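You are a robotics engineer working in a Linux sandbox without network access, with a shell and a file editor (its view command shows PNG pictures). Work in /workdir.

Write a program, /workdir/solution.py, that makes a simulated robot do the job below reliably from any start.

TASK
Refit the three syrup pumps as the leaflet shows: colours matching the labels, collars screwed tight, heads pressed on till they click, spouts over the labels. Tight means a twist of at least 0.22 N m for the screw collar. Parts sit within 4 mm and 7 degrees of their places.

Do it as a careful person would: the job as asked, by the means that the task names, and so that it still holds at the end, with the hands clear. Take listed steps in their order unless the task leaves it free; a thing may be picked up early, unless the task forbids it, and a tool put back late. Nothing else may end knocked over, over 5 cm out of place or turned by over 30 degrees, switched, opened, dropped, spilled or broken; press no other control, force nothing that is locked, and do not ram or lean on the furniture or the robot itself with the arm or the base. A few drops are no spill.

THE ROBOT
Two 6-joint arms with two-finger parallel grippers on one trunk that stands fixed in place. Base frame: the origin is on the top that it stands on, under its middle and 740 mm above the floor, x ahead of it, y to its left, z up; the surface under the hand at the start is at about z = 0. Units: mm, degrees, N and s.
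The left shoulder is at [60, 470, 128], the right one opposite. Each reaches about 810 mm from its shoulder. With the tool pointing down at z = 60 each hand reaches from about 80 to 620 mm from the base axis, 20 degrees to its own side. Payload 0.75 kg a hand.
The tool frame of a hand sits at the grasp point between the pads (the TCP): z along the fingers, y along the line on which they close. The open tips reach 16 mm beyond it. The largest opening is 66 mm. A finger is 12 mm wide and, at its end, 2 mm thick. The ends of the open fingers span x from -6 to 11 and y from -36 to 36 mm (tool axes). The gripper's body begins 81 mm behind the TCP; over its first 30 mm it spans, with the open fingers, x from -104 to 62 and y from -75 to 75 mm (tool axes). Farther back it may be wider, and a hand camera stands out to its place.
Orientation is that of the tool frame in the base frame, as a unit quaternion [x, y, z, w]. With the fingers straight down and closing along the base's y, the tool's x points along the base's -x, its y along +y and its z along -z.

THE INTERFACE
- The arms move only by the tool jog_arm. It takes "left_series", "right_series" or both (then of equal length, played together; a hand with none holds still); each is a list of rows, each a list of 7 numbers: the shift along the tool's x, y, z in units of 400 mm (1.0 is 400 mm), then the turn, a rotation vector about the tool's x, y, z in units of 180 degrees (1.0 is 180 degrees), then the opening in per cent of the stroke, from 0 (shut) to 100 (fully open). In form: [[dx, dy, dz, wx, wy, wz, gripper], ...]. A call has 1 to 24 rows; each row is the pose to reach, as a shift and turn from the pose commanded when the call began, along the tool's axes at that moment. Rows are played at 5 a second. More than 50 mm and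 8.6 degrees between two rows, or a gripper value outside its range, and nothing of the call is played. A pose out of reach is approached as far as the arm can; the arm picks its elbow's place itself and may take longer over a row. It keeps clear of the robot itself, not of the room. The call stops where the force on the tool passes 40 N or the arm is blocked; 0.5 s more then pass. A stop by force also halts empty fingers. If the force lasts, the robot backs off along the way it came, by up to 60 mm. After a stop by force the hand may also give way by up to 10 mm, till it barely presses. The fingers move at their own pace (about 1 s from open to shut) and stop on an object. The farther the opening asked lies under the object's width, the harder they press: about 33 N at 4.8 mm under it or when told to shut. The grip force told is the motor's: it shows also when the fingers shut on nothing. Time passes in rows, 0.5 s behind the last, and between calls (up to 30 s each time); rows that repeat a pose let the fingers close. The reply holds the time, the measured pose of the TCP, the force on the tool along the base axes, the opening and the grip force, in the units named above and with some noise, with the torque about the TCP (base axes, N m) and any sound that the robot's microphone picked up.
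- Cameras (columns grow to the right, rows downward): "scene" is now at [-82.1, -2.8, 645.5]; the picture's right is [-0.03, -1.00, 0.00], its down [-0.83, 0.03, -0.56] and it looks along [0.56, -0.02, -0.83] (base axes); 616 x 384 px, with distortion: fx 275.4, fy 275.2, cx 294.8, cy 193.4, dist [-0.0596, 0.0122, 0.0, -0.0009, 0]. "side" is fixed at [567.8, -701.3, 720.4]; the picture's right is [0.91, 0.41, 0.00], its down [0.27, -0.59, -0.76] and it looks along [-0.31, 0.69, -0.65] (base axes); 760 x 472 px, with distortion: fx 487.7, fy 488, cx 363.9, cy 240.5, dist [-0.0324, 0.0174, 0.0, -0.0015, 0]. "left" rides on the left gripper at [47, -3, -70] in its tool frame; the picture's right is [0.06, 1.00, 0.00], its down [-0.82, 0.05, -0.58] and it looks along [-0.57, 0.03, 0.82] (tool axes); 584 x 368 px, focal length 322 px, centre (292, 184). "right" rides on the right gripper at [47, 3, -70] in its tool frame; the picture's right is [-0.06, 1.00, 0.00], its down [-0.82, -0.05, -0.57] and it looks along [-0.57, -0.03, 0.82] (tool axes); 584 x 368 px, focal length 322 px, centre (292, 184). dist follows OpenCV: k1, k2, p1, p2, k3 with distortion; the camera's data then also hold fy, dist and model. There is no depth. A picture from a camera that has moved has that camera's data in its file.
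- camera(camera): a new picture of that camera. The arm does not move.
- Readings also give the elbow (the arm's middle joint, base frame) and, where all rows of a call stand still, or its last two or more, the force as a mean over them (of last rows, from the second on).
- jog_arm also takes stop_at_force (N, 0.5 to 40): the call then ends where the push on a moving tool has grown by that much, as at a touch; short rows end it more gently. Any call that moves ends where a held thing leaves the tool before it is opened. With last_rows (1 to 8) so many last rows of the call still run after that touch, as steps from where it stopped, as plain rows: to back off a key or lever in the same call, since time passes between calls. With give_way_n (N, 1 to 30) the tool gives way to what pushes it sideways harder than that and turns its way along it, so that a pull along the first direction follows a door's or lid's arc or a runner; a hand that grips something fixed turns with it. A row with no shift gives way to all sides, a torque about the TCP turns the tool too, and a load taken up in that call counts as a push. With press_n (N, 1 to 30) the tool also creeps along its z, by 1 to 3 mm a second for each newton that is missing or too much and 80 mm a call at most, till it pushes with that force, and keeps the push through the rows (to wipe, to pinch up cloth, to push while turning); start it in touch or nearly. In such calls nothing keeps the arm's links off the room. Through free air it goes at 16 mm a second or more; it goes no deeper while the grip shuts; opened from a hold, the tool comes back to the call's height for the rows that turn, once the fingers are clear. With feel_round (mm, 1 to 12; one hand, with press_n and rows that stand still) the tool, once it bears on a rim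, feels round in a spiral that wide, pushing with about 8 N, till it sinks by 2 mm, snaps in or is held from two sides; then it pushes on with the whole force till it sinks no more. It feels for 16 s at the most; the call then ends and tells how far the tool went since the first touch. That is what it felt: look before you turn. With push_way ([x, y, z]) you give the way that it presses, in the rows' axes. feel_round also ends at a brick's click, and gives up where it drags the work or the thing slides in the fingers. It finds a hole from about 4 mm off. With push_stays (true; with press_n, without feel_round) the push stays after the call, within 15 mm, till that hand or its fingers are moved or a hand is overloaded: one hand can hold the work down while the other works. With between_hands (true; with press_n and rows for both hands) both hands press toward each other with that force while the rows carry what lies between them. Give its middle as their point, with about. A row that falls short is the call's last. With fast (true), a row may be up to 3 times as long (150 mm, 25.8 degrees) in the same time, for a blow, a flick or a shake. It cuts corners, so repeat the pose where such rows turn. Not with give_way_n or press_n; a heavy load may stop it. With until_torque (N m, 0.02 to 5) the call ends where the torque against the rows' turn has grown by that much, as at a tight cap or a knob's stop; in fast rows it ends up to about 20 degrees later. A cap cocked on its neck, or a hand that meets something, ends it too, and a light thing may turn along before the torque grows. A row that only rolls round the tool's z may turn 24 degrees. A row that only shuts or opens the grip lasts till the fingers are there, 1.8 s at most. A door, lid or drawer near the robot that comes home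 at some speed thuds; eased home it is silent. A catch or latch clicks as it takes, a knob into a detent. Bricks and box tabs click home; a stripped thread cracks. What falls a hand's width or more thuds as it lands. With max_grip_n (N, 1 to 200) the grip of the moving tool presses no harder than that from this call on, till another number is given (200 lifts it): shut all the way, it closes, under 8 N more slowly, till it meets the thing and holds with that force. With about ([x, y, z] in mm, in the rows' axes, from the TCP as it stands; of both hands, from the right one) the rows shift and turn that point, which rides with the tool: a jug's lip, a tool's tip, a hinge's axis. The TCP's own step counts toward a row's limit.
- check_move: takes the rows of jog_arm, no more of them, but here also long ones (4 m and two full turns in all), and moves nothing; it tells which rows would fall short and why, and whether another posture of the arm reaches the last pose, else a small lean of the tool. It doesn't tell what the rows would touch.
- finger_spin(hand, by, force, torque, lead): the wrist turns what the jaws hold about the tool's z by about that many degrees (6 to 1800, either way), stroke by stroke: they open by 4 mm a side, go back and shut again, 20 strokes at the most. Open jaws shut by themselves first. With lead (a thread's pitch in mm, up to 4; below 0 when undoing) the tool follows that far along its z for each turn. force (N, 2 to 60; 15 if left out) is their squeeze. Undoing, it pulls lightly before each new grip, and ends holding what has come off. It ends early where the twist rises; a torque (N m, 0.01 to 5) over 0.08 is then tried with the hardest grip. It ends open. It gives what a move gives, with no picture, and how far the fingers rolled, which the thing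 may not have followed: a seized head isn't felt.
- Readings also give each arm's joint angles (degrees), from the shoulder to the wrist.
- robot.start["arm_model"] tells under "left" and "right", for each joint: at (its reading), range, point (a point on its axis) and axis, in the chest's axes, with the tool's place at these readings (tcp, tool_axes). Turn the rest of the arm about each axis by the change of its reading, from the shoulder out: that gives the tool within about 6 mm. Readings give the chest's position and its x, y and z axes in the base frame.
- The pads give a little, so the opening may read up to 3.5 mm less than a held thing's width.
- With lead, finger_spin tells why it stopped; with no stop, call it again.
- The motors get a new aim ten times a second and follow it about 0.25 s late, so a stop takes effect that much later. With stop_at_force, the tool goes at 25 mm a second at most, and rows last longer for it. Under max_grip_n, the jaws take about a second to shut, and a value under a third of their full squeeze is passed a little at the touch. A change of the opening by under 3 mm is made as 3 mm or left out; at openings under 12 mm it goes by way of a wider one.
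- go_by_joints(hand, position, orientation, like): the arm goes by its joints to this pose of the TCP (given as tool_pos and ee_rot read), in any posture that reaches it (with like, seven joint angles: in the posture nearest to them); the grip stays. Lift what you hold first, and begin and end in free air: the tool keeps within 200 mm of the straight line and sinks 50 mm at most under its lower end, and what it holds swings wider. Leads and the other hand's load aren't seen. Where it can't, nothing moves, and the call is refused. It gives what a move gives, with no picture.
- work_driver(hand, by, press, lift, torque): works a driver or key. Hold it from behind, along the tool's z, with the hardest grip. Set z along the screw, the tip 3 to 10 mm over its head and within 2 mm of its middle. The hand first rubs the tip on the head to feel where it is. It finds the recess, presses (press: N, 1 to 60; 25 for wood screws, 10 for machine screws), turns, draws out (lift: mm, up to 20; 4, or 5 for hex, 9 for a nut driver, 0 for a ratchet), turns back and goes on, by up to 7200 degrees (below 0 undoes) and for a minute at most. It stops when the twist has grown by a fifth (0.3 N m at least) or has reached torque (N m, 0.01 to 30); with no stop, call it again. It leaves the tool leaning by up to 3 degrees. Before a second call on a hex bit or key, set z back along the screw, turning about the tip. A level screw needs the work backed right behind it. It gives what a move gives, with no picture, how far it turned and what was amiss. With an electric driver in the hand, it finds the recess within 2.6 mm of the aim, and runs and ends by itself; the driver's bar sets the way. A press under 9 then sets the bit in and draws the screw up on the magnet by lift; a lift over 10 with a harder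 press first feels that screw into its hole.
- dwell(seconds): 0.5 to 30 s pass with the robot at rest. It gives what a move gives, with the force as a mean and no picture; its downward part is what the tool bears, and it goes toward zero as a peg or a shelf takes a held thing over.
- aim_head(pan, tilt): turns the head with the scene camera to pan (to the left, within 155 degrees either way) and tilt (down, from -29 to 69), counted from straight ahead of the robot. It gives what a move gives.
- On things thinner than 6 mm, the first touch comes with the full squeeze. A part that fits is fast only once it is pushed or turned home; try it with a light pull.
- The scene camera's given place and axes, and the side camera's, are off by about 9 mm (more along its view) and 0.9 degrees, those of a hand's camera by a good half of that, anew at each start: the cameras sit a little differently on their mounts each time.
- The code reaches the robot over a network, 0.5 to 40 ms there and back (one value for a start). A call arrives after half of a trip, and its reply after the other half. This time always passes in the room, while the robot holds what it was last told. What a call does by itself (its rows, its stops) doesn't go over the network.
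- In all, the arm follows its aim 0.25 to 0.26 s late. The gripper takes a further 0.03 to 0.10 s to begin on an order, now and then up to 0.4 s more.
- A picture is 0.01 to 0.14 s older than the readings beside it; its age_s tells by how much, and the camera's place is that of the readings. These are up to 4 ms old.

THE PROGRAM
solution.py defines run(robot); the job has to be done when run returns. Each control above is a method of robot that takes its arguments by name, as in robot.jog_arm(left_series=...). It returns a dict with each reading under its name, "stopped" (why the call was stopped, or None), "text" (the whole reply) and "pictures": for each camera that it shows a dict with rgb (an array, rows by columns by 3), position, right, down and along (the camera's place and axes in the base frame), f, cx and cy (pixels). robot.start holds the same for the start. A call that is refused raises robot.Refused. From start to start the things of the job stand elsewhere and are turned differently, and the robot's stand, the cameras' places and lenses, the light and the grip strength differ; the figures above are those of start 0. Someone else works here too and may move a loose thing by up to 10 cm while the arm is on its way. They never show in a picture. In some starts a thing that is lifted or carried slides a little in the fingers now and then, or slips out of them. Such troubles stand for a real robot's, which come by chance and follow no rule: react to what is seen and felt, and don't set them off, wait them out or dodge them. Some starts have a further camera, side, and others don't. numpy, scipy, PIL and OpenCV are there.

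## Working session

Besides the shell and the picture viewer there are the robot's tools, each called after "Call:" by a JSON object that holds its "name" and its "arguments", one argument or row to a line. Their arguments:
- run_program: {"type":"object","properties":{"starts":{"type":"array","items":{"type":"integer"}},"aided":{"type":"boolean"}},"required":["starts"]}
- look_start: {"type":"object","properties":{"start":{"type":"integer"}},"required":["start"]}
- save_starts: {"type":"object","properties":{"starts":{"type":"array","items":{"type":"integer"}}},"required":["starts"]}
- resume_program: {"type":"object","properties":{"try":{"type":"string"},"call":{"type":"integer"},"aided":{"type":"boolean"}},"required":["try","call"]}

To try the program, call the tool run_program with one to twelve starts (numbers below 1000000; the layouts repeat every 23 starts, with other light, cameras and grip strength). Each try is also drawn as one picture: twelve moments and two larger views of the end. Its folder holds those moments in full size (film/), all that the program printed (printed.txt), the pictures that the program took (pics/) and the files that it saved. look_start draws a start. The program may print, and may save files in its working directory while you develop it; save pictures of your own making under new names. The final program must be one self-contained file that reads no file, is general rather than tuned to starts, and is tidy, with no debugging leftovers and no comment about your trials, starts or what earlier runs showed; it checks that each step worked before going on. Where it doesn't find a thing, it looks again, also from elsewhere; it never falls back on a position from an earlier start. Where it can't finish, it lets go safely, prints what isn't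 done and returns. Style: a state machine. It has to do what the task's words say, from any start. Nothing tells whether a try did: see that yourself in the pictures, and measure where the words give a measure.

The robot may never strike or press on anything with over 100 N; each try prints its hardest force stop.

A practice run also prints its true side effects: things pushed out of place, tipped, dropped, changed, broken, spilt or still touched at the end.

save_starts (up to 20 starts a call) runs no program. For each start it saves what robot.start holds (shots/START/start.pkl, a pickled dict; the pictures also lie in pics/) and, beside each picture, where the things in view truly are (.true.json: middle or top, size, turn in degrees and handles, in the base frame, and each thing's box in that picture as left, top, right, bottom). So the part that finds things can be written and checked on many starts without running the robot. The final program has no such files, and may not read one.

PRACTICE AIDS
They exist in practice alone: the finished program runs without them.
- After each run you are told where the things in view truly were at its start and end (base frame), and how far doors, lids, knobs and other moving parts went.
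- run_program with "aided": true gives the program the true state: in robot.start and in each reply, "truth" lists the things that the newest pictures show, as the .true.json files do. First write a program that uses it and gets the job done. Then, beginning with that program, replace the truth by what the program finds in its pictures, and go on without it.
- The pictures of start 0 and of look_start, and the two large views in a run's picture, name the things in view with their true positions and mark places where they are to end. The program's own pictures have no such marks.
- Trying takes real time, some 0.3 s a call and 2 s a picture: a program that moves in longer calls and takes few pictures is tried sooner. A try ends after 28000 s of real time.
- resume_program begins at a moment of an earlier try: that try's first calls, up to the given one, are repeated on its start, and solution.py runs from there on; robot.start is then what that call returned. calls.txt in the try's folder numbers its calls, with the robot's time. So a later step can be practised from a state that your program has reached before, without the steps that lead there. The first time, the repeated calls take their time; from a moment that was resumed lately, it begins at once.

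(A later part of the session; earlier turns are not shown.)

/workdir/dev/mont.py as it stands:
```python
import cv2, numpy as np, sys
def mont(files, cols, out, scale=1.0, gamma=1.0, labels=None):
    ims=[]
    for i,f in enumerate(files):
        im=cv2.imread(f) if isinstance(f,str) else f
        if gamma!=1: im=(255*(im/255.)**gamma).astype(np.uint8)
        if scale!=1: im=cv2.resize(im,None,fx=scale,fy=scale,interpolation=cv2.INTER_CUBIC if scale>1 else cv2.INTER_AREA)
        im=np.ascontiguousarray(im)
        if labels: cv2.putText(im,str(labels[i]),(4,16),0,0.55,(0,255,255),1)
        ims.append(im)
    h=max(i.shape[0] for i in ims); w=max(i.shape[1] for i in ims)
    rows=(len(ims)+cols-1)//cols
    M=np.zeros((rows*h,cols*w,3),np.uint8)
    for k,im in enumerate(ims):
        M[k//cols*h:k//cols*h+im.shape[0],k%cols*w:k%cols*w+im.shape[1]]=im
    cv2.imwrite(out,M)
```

View /workdir/dev/l.png

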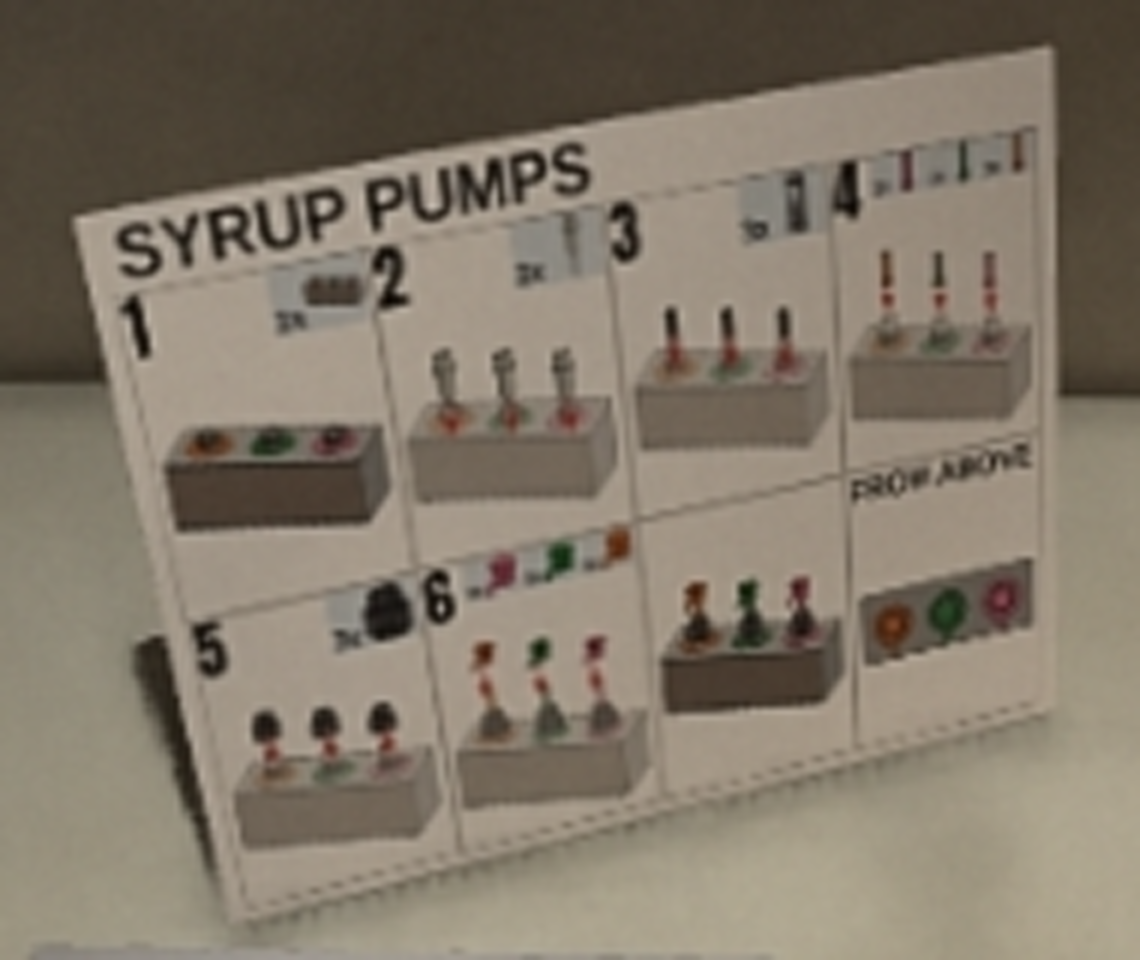

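```bash
cd /workdir/dev; python3 -c "
from mont import *
L=[18,19,20,21,22,23,24,25,26]
mont([f'../shots/{i}/pics/000_scene.png' for i in L],3,'m1.png',labels=L)
import json,glob,pickle
for s in range(40):
    d=pickle.load(open(f'../shots/{s}/start.pkl','rb'))
    T={}
    for f in glob.glob(f'../shots/{s}/pics/*.true.json'):
        for t in json.load(open(f))['things']:
            T[(t['name'],tuple(t['centre']))]=t
    print(s,list(d['pictures']),d['head pan, tilt'],[(k,T[k]['yaw'],T[k]['size']) for k in T if 'syrup' in k[0] or 'leaf' in k[0] or 'tray' in k[0] or 'peg' in k[0]])
print({k[0] for k in T})
"
```

```text
0 ['scene', 'right', 'left', 'side'] [-2.0, 56.2] []
1 ['scene', 'right', 'left', 'side'] [0.5, 56.1] []
2 ['scene', 'right', 'left', 'side'] [2.0, 60.0] []
3 ['scene', 'right', 'left', 'side'] [-9.5, 62.9] [(('syrup station', (235.0, 0.0, 59.0)), -90.0, [282.0, 102.0, 118.0])]
4 ['scene', 'right', 'left', 'side'] [1.7, 55.1] []
5 ['scene', 'right', 'left', 'side'] [1.6, 67.2] []
6 ['scene', 'right', 'left', 'side'] [8.1, 60.6] [(('syrup station', (235.0, 0.0, 59.0)), -90.0, [282.0, 102.0, 118.0])]
7 ['scene', 'right', 'left', 'side'] [-4.8, 61.4] [(('syrup station', (235.0, 0.0, 59.0)), -90.0, [282.0, 102.0, 118.0])]
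8 ['scene', 'right', 'left', 'side'] [-9.8, 58.0] []
9 ['scene', 'right', 'left', 'side'] [3.6, 60.5] []
10 ['scene', 'right', 'left', 'side'] [2.7, 59.6] [(('leaflet', (512.0, -60.0, 133.0)), -77.0, [420.0, 193.0, 265.0])]
11 ['scene', 'right', 'left', 'side'] [-3.2, 60.6] [(('syrup station', (235.0, 0.0, 59.0)), -90.0, [282.0, 102.0, 118.0])]
12 ['scene', 'right', 'left', 'side'] [-8.1, 56.8] [(('syrup station', (235.0, 0.0, 59.0)), -90.0, [282.0, 102.0, 118.0])]
13 ['scene', 'right', 'left', 'side'] [-12.6, 60.7] [(('syrup station', (235.0, 0.0, 59.0)), -90.0, [282.0, 102.0, 118.0])]
14 ['scene', 'right', 'left', 'side'] [11.0, 61.7] [(('syrup station', (235.0, 0.0, 59.0)), -90.0, [282.0, 102.0, 118.0])]
15 ['scene', 'right', 'left', 'side'] [-10.5, 68.8] []
16 ['scene', 'right', 'left', 'side'] [-2.0, 55.5] []
17 ['scene', 'right', 'left', 'side'] [3.9, 61.1] []
18 ['scene', 'right', 'left', 'side'] [-16.3, 64.2] [(('syrup station', (235.0, 0.0, 59.0)), -90.0, [282.0, 102.0, 118.0])]
19 ['scene', 'right', 'left', 'side'] [-3.6, 58.8] []
20 ['scene', 'right', 'left', 'side'] [-3.0, 64.0] []
21 ['scene', 'right', 'left', 'side'] [1.1, 67.6] []
22 ['scene', 'right', 'left', 'side'] [8.1, 68.8] [(('syrup station', (165.0, 0.0, 59.0)), 90.0, [282.0, 102.0, 118.0])]
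23 ['scene', 'right', 'left', 'side'] [-4.7, 58.9] [(('syrup station', (235.0, 0.0, 59.0)), -90.0, [282.0, 102.0, 118.0])]
24 ['scene', 'right', 'left', 'side'] [2.0, 63.7] []
25 ['scene', 'right', 'left', 'side'] [-5.1, 62.1] [(('syrup station', (235.0, 0.0, 59.0)), -90.0, [282.0, 102.0, 118.0])]
26 ['scene', 'right', 'left', 'side'] [-6.2, 56.4] [(('syrup station', (235.0, 0.0, 59.0)), -90.0, [282.0, 102.0, 118.0])]
27 ['scene', 'right', 'left', 'side'] [-0.1, 61.9] [(('syrup station', (235.0, 0.0, 59.0)), -90.0, [282.0, 102.0, 118.0])]
28 ['scene', 'right', 'left', 'side'] [2.7, 62.2] []
29 ['scene', 'right', 'left', 'side'] [-2.5, 60.1] [(('syrup station', (235.0, 0.0, 59.0)), -90.0, [282.0, 102.0, 118.0])]
30 ['scene', 'right', 'left', 'side'] [-3.2, 57.6] [(('syrup station', (235.0, 0.0, 59.0)), -90.0, [282.0, 102.0, 118.0])]
31 ['scene', 'right', 'left', 'side'] [-8.9, 58.0] []
32 ['scene', 'right', 'left', 'side'] [-1.1, 60.4] []
33 ['scene', 'right', 'left', 'side'] [1.7, 61.2] [(('leaflet', (512.0, -60.0, 133.0)), -77.0, [420.0, 193.0, 265.0])]
34 ['scene', 'right', 'left', 'side'] [-8.7, 64.7] []
35 ['scene', 'right', 'left', 'side'] [2.4, 58.9] []
36 ['scene', 'right', 'left', 'side'] [-6.8, 61.1] []
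37 ['scene', 'right', 'left', 'side'] [-4.4, 58.5] []
38 ['scene', 'right', 'left', 'side'] [-6.2, 63.1] [(('syrup station', (235.0, 0.0, 59.0)), -90.0, [282.0, 102.0, 118.0])]
39 ['scene', 'right', 'left', 'side'] [3.4, 56.4] [(('syrup station', (235.0, 0.0, 59.0)), -90.0, [282.0, 102.0, 118.0])]
{'pink plunger', 'screw collar', 'green plunger', 'orange pump head', 'orange plunger', 'pump spring', 'green pump head', 'pump barrel', 'syrup station', 'pink pump head'}
```

View /workdir/dev/m1.png

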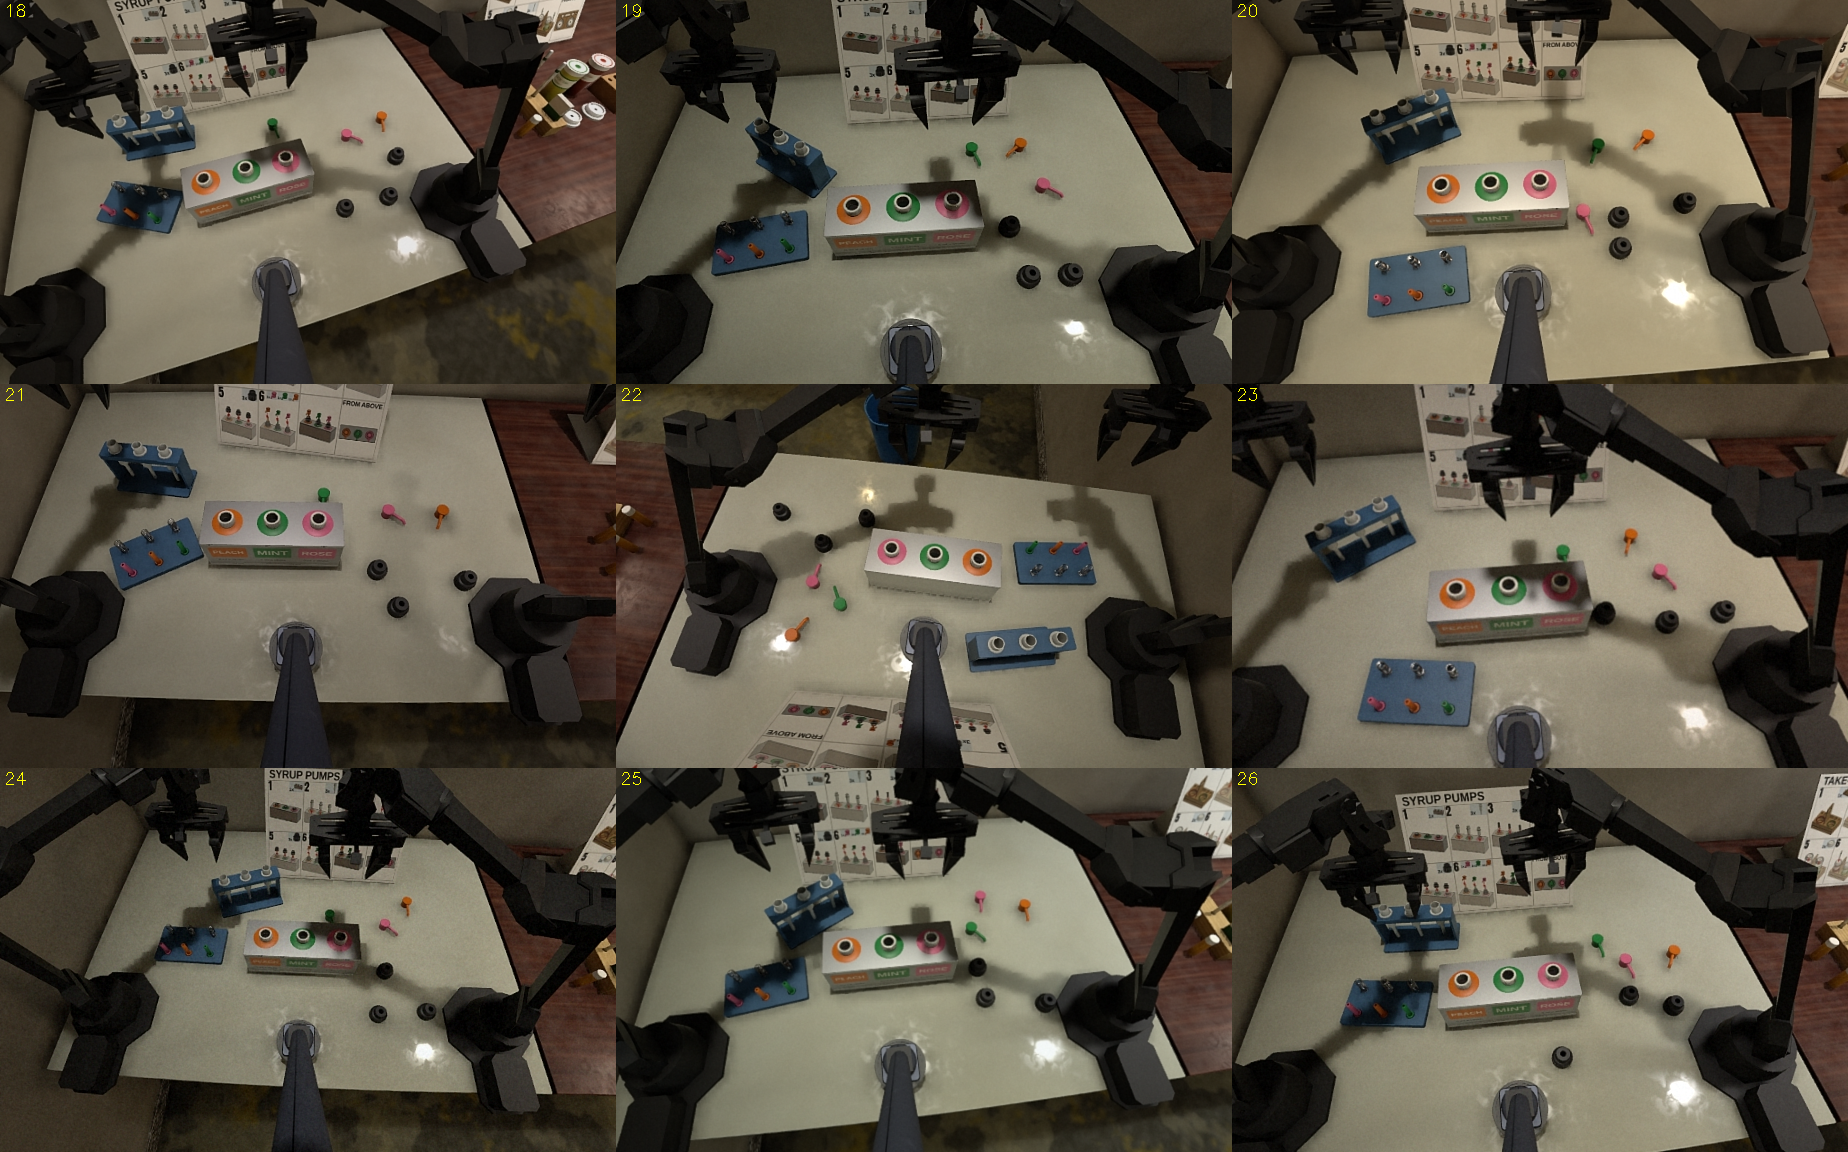

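Call:
{"name": "look_start", "arguments": {
  "start": 22
}}

```text
time: 0.0
left_tool_pos: [285.9, 38.3, 251.4]
left_ee_rot: [0.004, 1.0, 0.011, -0.005]
left_wrist_force: [-0.6, -0.2, -0.3]
left_torque: [-0.01, 0.01, -0.04]
left_finger_gap: 66.0
left_grip_force: 0.0
left_joint angles: [62.4, 31.9, 0.0, 38.7, 0.0, 110.7, 61.9]
left_elbow: [156.9, 284.9, 351.2]
right_tool_pos: [347.2, -314.6, 253.8]
right_ee_rot: [-0.003, 1.0, -0.005, -0.009]
right_wrist_force: [-0.2, 0.4, 0.0]
right_torque: [-0.03, -0.01, 0.01]
right_finger_gap: 66.0
right_grip_force: 0.0
right_joint angles: [28.4, -5.3, 0.0, 91.3, -0.1, 95.2, 28.1]
right_elbow: [87.9, -455.0, 431.9]
chest position: [-0.1, 0.0, 128.1]
chest axes: [[1.0, 0.0, 0.0], [0.0, 1.0, 0.0], [0.0, 0.0, 1.0]]
head pan, tilt: [8.1, 68.8]
pictures: runs/003_start22/pics/000_scene.png, runs/003_start22/pics/000_right.png, runs/003_start22/pics/000_left.png, runs/003_start22/pics/000_side.png
```

View /workdir/runs/003_start22/pics/000_side.png

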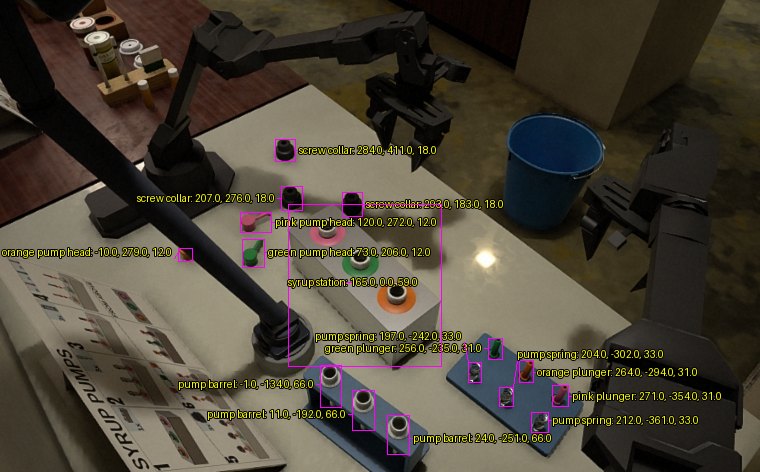

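View /workdir/runs/003_start22/pics/000_left.png

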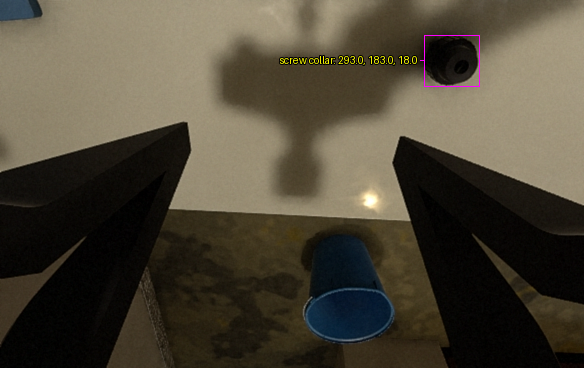

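```bash
cd /workdir; cat > dev/base0.py <<'E'
import numpy as np, time, pickle, os
from scipy.spatial.transform import Rotation as Rot
LOG=[]
def down(yaw, tilt=0.0):
    # yaw: direction the camera looks toward (deg); tilt>0 leans fingers toward that direction
    return (Rot.from_euler('z',yaw,degrees=True)*Rot.from_euler('y',180-tilt,degrees=True)).as_matrix()
class Bot:
    def __init__(s,robot):
        s.r=robot; s.last=robot.start; s.g={'left':100,'right':100}
        s.log('start',{},robot.start)
    def log(s,name,kw,rep):
        LOG.append((name,kw,rep))
    def call(s,name,**kw):
        t=time.time()
        rep=getattr(s.r,name)(**kw)
        s.log(name,kw,rep)
        if 'left_tool_pos' in rep: s.last=rep
        s.dt=time.time()-t
        return rep
    def pose(s,h):
        return np.array(s.last[h+'_tool_pos']),Rot.from_quat(s.last[h+'_ee_rot']).as_matrix()
    def rel(s,h,dp,dr,step=40,astep=8,hold=0,**kw):
        n=max(1,int(np.ceil(max(np.linalg.norm(dp)/step,np.degrees(np.linalg.norm(dr))/astep))))
        assert n<=24
        rows=[[*(np.array(dp)*(k+1)/n/400),*(np.array(dr)*(k+1)/n/np.pi),s.g[h]] for k in range(n)]
        rows+=[rows[-1]]*hold
        return s.call('jog_arm',**{h+'_series':[[float(v) for v in r] for r in rows]},**kw)
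    def go(s,h,p,R=None,it=1,**kw):
        for i in range(it):
            p0,R0=s.pose(h)
            if R is None: R=R0
            rep=s.rel(h,R0.T@(np.array(p)-p0),Rot.from_matrix(R0.T@R).as_rotvec(),**kw)
            p1,R1=s.pose(h)
            print(h,'go',np.round(p),'err',np.round(p1-p,1),np.round(np.degrees(Rot.from_matrix(R1@R.T).as_rotvec()),1),rep['stopped'],rep[h+'_wrist_force'],list(rep.get('pictures',{})),'dt %.1f'%s.dt,'t',rep['time'])
        return rep
    def pic(s,c):
        rep=s.call('camera',camera=c); print('pic',c,'dt %.1f'%s.dt); return rep
def save():
    pickle.dump(LOG,open('log.pkl','wb'))
E
cat dev/base0.py > solution.py; cat >> solution.py <<'E'
def run(robot):
    print(os.getcwd(), os.listdir('.'), os.path.exists('/workdir/dev'), [m for m in dir(robot) if m[0]!='_'])
    b=Bot(robot)
    try:
        rep=b.go('left',[235,90,260],down(-40),it=2)
        print(rep['text']); print(rep.keys())
        rep=b.pic('left'); print(rep['text']); print(rep.keys())
        b.go('left',[235,90,170],down(-40),it=2); b.pic('left')
        b.go('left',[235,90,170],down(0),it=1); b.pic('left')
        b.go('left',[400,305,200],down(0),it=1); b.pic('left')
        b.go('left',[424,305,150],down(0),it=1); b.pic('left')
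        b.go('left',[380,305,150],down(0,25),it=1); b.pic('left')
        b.go('left',[300,305,220],down(0),it=1)
        b.go('left',[110,190,220],down(-60),it=1); b.pic('left')
        b.go('left',[126,167,100],down(-90),it=1); b.pic('left')
        b.go('left',[66,175,90],down(-90),it=1); b.pic('left')
        b.go('left',[66,260,90],down(-90,20),it=1); b.pic('left')
        b.go('left',[150,280,260],down(-40),it=1)
        b.go('right',[187,-302,150],down(40),it=1); b.pic('right')
        b.go('right',[187,-302,70],down(40),it=1); b.pic('right')
        b.go('right',[287,-328,70],down(40),it=1); b.pic('right')
        b.go('right',[287,-328,45],down(70),it=1); b.pic('right')
        b.go('right',[287,-328,250],down(40),it=1)
        b.go('right',[235,-90,200],down(40),it=1); b.pic('right')
        b.go('right',[235,-90,150],down(40),it=1); b.pic('right')
        b.go('right',[235,-90,330],down(40),it=1)
        b.go('right',[350,-50,250],down(0,40),it=1); b.pic('right')
    finally: save()
E
```

```text
(no output)
```

Call:
{"name": "run_program", "arguments": {
  "starts": [0],
  "aided": true
}}

```text
start 0: the program ran to its end; ended at 34 s after 40 calls; force stops 0; side effects: none; picture: runs/004_start0/film.png
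truly, at the start (base frame, mm): pump barrel middle [393.0, 357.0, 66.0], turned -59.0 degrees; pump spring middle [133.0, 227.0, 33.0], turned -97.0 degrees; orange plunger middle [66.0, 175.0, 31.0], turned -97.0 degrees; pump barrel middle [424.0, 305.0, 66.0], turned -59.0 degrees; pump spring middle [126.0, 167.0, 33.0], turned -97.0 degrees; green plunger middle [59.0, 115.0, 31.0], turned -97.0 degrees; pump barrel middle [454.0, 253.0, 66.0], turned -59.0 degrees; pump spring middle [119.0, 108.0, 33.0], turned -97.0 degrees; pink plunger middle [73.0, 234.0, 31.0], turned -97.0 degrees; screw collar middle [218.0, -183.0, 18.0], turned 90.0 degrees; orange pump head middle [386.0, -273.0, 12.0], turned -115.0 degrees; screw collar middle [187.0, -302.0, 18.0], turned 107.0 degrees; green pump head middle [351.0, -123.0, 12.0], turned -85.0 degrees; screw collar middle [199.0, -422.0, 18.0], turned 125.0 degrees; pink pump head middle [287.0, -328.0, 12.0], turned -61.0 degrees; drying stand middle [424.0, 305.0, 50.0], turned -59.0 degrees
truly, at the end (base frame, mm): pump barrel middle [393.0, 357.0, 66.0], turned -59.0 degrees; pump spring middle [133.0, 227.0, 33.0], turned -97.0 degrees; orange plunger middle [66.0, 175.0, 31.0], turned -97.0 degrees; pump barrel middle [424.0, 305.0, 66.0], turned -59.0 degrees; pump spring middle [126.0, 167.0, 33.0], turned -97.0 degrees; green plunger middle [59.0, 115.0, 31.0], turned -97.0 degrees; pump barrel middle [454.0, 253.0, 66.0], turned -59.0 degrees; pump spring middle [119.0, 108.0, 33.0], turned -97.0 degrees; pink plunger middle [73.0, 234.0, 31.0], turned -97.0 degrees; screw collar middle [218.0, -183.0, 18.0], turned 90.0 degrees; orange pump head middle [386.0, -273.0, 12.0], turned -115.0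 degrees; screw collar middle [187.0, -302.0, 18.0], turned 107.0 degrees; green pump head middle [351.0, -123.0, 12.0], turned -85.0 degrees; screw collar middle [199.0, -422.0, 18.0], turned 125.0 degrees; pink pump head middle [287.0, -328.0, 12.0], turned -61.0 degrees; peg board middle [96.0, 171.0, 13.0], turned -97.0 degrees
  90 170] err [-1.1  0.4 -5.5] [ 0.4  0.1 -0.1] None [0.6, -1.1, 0.1] [] dt 0.2 t 4.7
pic left dt 0.3
left go [235  90 170] err [-2.2  0.2 -2.6] [ 0.3  0.3 -0.2] None [0.3, -1.7, -0.9] [] dt 0.4 t 6.7
pic left dt 0.4
left go [400 305 200] err [-7.  -0.4  3.3] [-1.4  0.2  0.5] None [-2.0, 0.2, -1.6] [] dt 0.5 t 8.7
pic left dt 0.2
left go [424 305 150] err [ 1.5 -3.2  3.3] [-0.3 -0.2 -0.3] None [-0.7, 0.0, 0.8] [] dt 0.3 t 9.7
pic left dt 0.3
left go [380 305 150] err [ 4.6  3.3 -4.5] [0.3 0.9 0.2] None [1.5, -1.1, 0.6] [] dt 0.3 t 11.1
pic left dt 0.2
left go [300 305 220] err [-1.9  1.7 -5.6] [ 0.6 -0.6  0.3] None [-0.1, -0.6, -0.5] [] dt 0.3 t 12.4
left go [110 190 220] err [-1.5  5.6  1.7] [-0.1 -1.1 -0. ] None [0.2, 1.0, -0.3] [] dt 0.6 t 14.6
pic left dt 0.3
left go [126 167 100] err [-2.5 -7.7  6.6] [-0.6 -0.2 -0.6] None [0.3, -0.4, 0.3] [] dt 0.4 t 16.1
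pic left dt 0.2
left go [ 66 175  90] err [ 4.4  1.  -4. ] [0.8 0.  0.2] None [1.0, -1.2, 0.5] [] dt 0.3 t 17.1
pic left dt 0.2
left go [ 66 260  90] err [ -1.  -20.4  -5.4] [ 7.2 -0.1  0.3] stopped in row 3 (left hand): the arm was blocked (upper arm on something outside); the commanded pose is now the measured one [1.4, 0.5, -0.6] [] dt 0.3 t 18.4
pic left dt 0.4
left go [150 280 260] err [ -88.7  -31.8 -135.6] [ -5.   -0.  -40.1] stopped in row 3 (left hand): the arm was blocked (upper arm on something outside); the commanded pose is now the measured one [-3.2, -4.5, -0.4] [] dt 0.3 t 19.6
right go [ 187 -302  150] err [ 1.3 -2.9  2.4] [-0.3 -0.6 -0.2] None [0.5, 0.6, -0.3] [] dt 0.5 t 21.6
pic right dt 0.3
right go [ 187 -302   70] err [0.4 1.5 0.9] [0.1 0.  0.2] None [0.6, 1.5, 0.3] [] dt 0.3 t 22.8
pic right dt 0.3
right go [ 287 -328   70] err [-6.3 -1.  -3.2] [-0.5  0.6 -0. ] None [-1.3, -1.0, -0.3] [] dt 0.3 t 24.0
pic right dt 0.4
right go [ 287 -328   45] err [6.7 3.4 2.6] [ 0.6 -0.7  0. ] None [-0.2, -0.1, 1.0] [] dt 0.3 t 25.4
pic right dt 0.2
right go [ 287 -328  250] err [-0.4 -1.  -9.4] [-1.   1.1  0.1] None [0.1, -1.2, -0.5] [] dt 0.4 t 27.2
right go [235 -90 200] err [ 0.8 -2.1  5.7] [-0.2 -0.5 -0. ] None [-0.7, -2.0, -1.1] [] dt 0.5 t 29.1
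pic right dt 0.4
right go [235 -90 150] err [2.5 3.6 6.3] [ 0.7 -0.9 -0. ] None [0.1, 0.5, 0.6] [] dt 0.3 t 30.1
pic right dt 0.2
right go [235 -90 330] err [-1.1  1.2 -7.5] [-0.6  0.5  0.1] None [-1.3, -2.5, -1.9] [] dt 0.4 t 31.7
right go [350 -50 250] err [ 2.2 -1.7  3.8] [ 0.4  0.5 -0.2] None [0.6, 0.1, 0.8] [] dt 0.5 t 33.8
pic right dt 0.3
```

```bash
cd /workdir; ls runs/004_start0 runs/004_start0/*/; head -80 runs/004_start0/printed.txt; head -20 runs/004_start0/calls.txt; cd dev; python3 -c "
from mont import *
import glob
f=sorted(glob.glob('../runs/004_start0/pics/*.png'))
f=[x for x in f if '000_' not in x]
print(f)
mont(f[:9],3,'m1.png',gamma=0.7,labels=[x[-13:] for x in f[:9]])
mont(f[9:18],3,'m2.png',gamma=0.7,labels=[x[-13:] for x in f[9:]])
"
```

```text
runs/004_start0:
calls.txt
film
film.png
log.pkl
pics
printed.txt
solution.py

runs/004_start0/film/:
00_0s.png
01_7s.png
02_7s.png
03_12s.png
04_12s.png
05_18s.png
06_18s.png
07_24s.png
08_24s.png
09_29s.png
10_29s.png
11_34s.png

runs/004_start0/pics/:
000_left.json
000_left.png
000_right.json
000_right.png
000_scene.json
000_scene.png
000_side.json
000_side.png
003_left.json
003_left.png
006_left.json
006_left.png
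009_left.json
009_left.png
011_left.json
011_left.png
013_left.json
013_left.png
015_left.json
015_left.png
019_left.json
019_left.png
021_left.json
021_left.png
023_left.json
023_left.png
026_left.json
026_left.png
029_right.json
029_right.png
031_right.json
031_right.png
034_right.json
034_right.png
036_right.json
036_right.png
040_right.json
040_right.png
042_right.json
042_right.png
045_right.json
045_right.png
/workdir/runs/004_start0 ['.link', 'solution.py', 'printed.txt', 'pics'] True ['Refused', 'start']
left go [235  90 260] err [ 1.3  4.1 -4.5] [ 0.6 -0.1  0.4] None [-1.2, 2.4, -0.7] [] dt 0.4 t 1.8
left go [235  90 260] err [ 2.5 -0.8  0.5] [ 0.1 -0.1  0.1] None [-2.0, 2.2, -2.2] [] dt 0.2 t 2.5
time: 2.5
left_tool_pos: [237.5, 89.2, 260.5]
left_ee_rot: [0.341, 0.94, 0.001, 0.001]
left_wrist_force: [-2.0, 2.2, -2.2]
left_torque: [-0.04, -0.03, 0.0]
left_finger_gap: 65.9
left_grip_force: 0.0
left_joint angles: [65.1, 12.9, 0.0, 66.9, -0.2, 100.2, 25.2]
left_elbow: [113.0, 357.0, 406.9]
right_tool_pos: [300.4, -470.3, 324.3]
right_ee_rot: [0.001, 1.0, -0.001, -0.008]
right_wrist_force: [0.6, -0.7, 0.2]
right_torque: [0.0, 0.04, -0.01]
right_finger_gap: 65.9
right_grip_force: 0.1
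right_joint angles: [0.0, -19.0, 0.0, 91.0, -0.1, 109.0, 0.0]
right_elbow: [18.1, -470.0, 430.9]
left joints allow a turn about the tool's z of: [200.0, -150.0]
chest position: [0.0, 0.0, 128.0]
chest axes: [[1.0, 0.0, 0.0], [0.0, 1.0, 0.0], [0.0, 0.0, 1.0]]
head pan, tilt: [-2.0, 56.2]
dict_keys(['stopped', 'text', 'time', 'left_tool_pos', 'left_ee_rot', 'left_wrist_force', 'left_torque', 'left_finger_gap', 'left_grip_force', 'left_joint angles', 'left_elbow', 'right_tool_pos', 'right_ee_rot', 'right_wrist_force', 'right_torque', 'right_finger_gap', 'right_grip_force', 'right_joint angles', 'right_elbow', "left joints allow a turn about the tool's z of", 'chest position', 'chest axes', 'head pan, tilt', 'truth', 'pictures'])
pic left dt 0.3
taken
dict_keys(['stopped', 'text', 'taken', 'truth', 'pictures'])
left go [235  90 170] err [ 1.6 -3.9  2.8] [ 0.1 -0.1 -0.2] None [0.8, -0.4, -0.1] [] dt 0.3 t 3.7
left go [235  90 170] err [-1.1  0.4 -5.5] [ 0.4  0.1 -0.1] None [0.6, -1.1, 0.1] [] dt 0.2 t 4.7
pic left dt 0.3
left go [235  90 170] err [-2.2  0.2 -2.6] [ 0.3  0.3 -0.2] None [0.3, -1.7, -0.9] [] dt 0.4 t 6.7
pic left dt 0.4
left go [400 305 200] err [-7.  -0.4  3.3] [-1.4  0.2  0.5] None [-2.0, 0.2, -1.6] [] dt 0.5 t 8.7
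pic left dt 0.2
left go [424 305 150] err [ 1.5 -3.2  3.3] [-0.3 -0.2 -0.3] None [-0.7, 0.0, 0.8] [] dt 0.3 t 9.7
pic left dt 0.3
left go [380 305 150] err [ 4.6  3.3 -4.5] [0.3 0.9 0.2] None [1.5, -1.1, 0.6] [] dt 0.3 t 11.1
pic left dt 0.2
left go [300 305 220] err [-1.9  1.7 -5.6] [ 0.6 -0.6  0.3] None [-0.1, -0.6, -0.5] [] dt 0.3 t 12.4
left go [110 190 220] err [-1.5  5.6  1.7] [-0.1 -1.1 -0. ] None [0.2, 1.0, -0.3] [] dt 0.6 t 14.6
pic left dt 0.3
left go [126 167 100] err [-2.5 -7.7  6.6] [-0.6 -0.2 -0.6] None [0.3, -0.4, 0.3] [] dt 0.4 t 16.1
pic left dt 0.2
left go [ 66 175  90] err [ 4.4  1.  -4. ] [0.8 0.  0.2] None [1.0, -1.2, 0.5] [] dt 0.3 t 17.1
pic left dt 0.2
left go [ 66 260  90] err [ -1.  -20.4  -5.4] [ 7.2 -0.1  0.3] stopped in row 3 (left hand): the arm was blocked (upper arm on something outside); the commanded pose is now the measured one [1.4, 0.5, -0.6] [] dt 0.3 t 18.4
pic left dt 0.4
left go [150 280 260] err [ -88.7  -31.8 -135.6] [ -5.   -0.  -40.1] stopped in row 3 (left hand): the arm was blocked (upper arm on something outside); the commanded pose is now the measured one [-3.2, -4.5, -0.4] [] dt 0.3 t 19.6
right go [ 187 -302  150] err [ 1.3 -2.9  2.4] [-0.3 -0.6 -0.2] None [0.5, 0.6, -0.3] [] dt 0.5 t 21.6
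pic right dt 0.3
right go [ 187 -302   70] err [0.4 1.5 0.9] [0.1 0.  0.2] None [0.6, 1.5, 0.3] [] dt 0.3 t 22.8
pic right dt 0.3
right go [ 287 -328   70] err [-6.3 -1.  -3.2] [-0.5  0.6 -0. ] None [-1.3, -1.0, -0.3] [] dt 0.3 t 24.0
pic right dt 0.4
right go [ 287 -328   45] err [6.7 3.4 2.6] [ 0.6 -0.7  0. ] None [-0.2, -0.1, 1.0] [] dt 0.3 t 25.4
pic right dt 0.2
right go [ 287 -328  250] err [-0.4 -1.  -9.4] [-1.   1.1  0.1] None [0.1, -1.2, -0.5] [] dt 0.4 t 27.2
right go [235 -90 200] err [ 0.8 -2.1  5.7] [-0.2 -0.5 -0. ] None [-0.7, -2.0, -1.1] [] dt 0.5 t 29.1
pic right dt 0.4
right go [235 -90 150] err [2.5 3.6 6.3] [ 0.7 -0.9 -0. ] None [0.1, 0.5, 0.6] [] dt 0.3 t 30.1
pic right dt 0.2
right go [235 -90 330] err [-1.1  1.2 -7.5] [-0.6  0.5  0.1] None [-1.3, -2.5, -1.9] [] dt 0.4 t 31.7
right go [350 -50 250] err [ 2.2 -1.7  3.8] [ 0.4  0.5 -0.2] None [0.6, 0.1, 0.8] [] dt 0.5 t 33.8
pic right dt 0.3
1 1.8 s jog_arm
2 2.5 s jog_arm
3 2.6 s camera
4 3.7 s jog_arm
5 4.7 s jog_arm
6 4.7 s camera
7 6.7 s jog_arm
8 6.7 s camera
9 8.7 s jog_arm
10 8.7 s camera
11 9.7 s jog_arm
12 9.7 s camera
13 11.1 s jog_arm
14 11.1 s camera
15 12.4 s jog_arm
16 14.6 s jog_arm
17 14.6 s camera
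18 16.1 s jog_arm
19 16.1 s camera
20 17.1 s jog_arm
['../runs/004_start0/pics/003_left.png', '../runs/004_start0/pics/006_left.png', '../runs/004_start0/pics/009_left.png', '../runs/004_start0/pics/011_left.png', '../runs/004_start0/pics/013_left.png', '../runs/004_start0/pics/015_left.png', '../runs/004_start0/pics/019_left.png', '../runs/004_start0/pics/021_left.png', '../runs/004_start0/pics/023_left.png', '../runs/004_start0/pics/026_left.png', '../runs/004_start0/pics/029_right.png', '../runs/004_start0/pics/031_right.png', '../runs/004_start0/pics/034_right.png', '../runs/004_start0/pics/036_right.png', '../runs/004_start0/pics/040_right.png', '../runs/004_start0/pics/042_right.png', '../runs/004_start0/pics/045_right.png']
```

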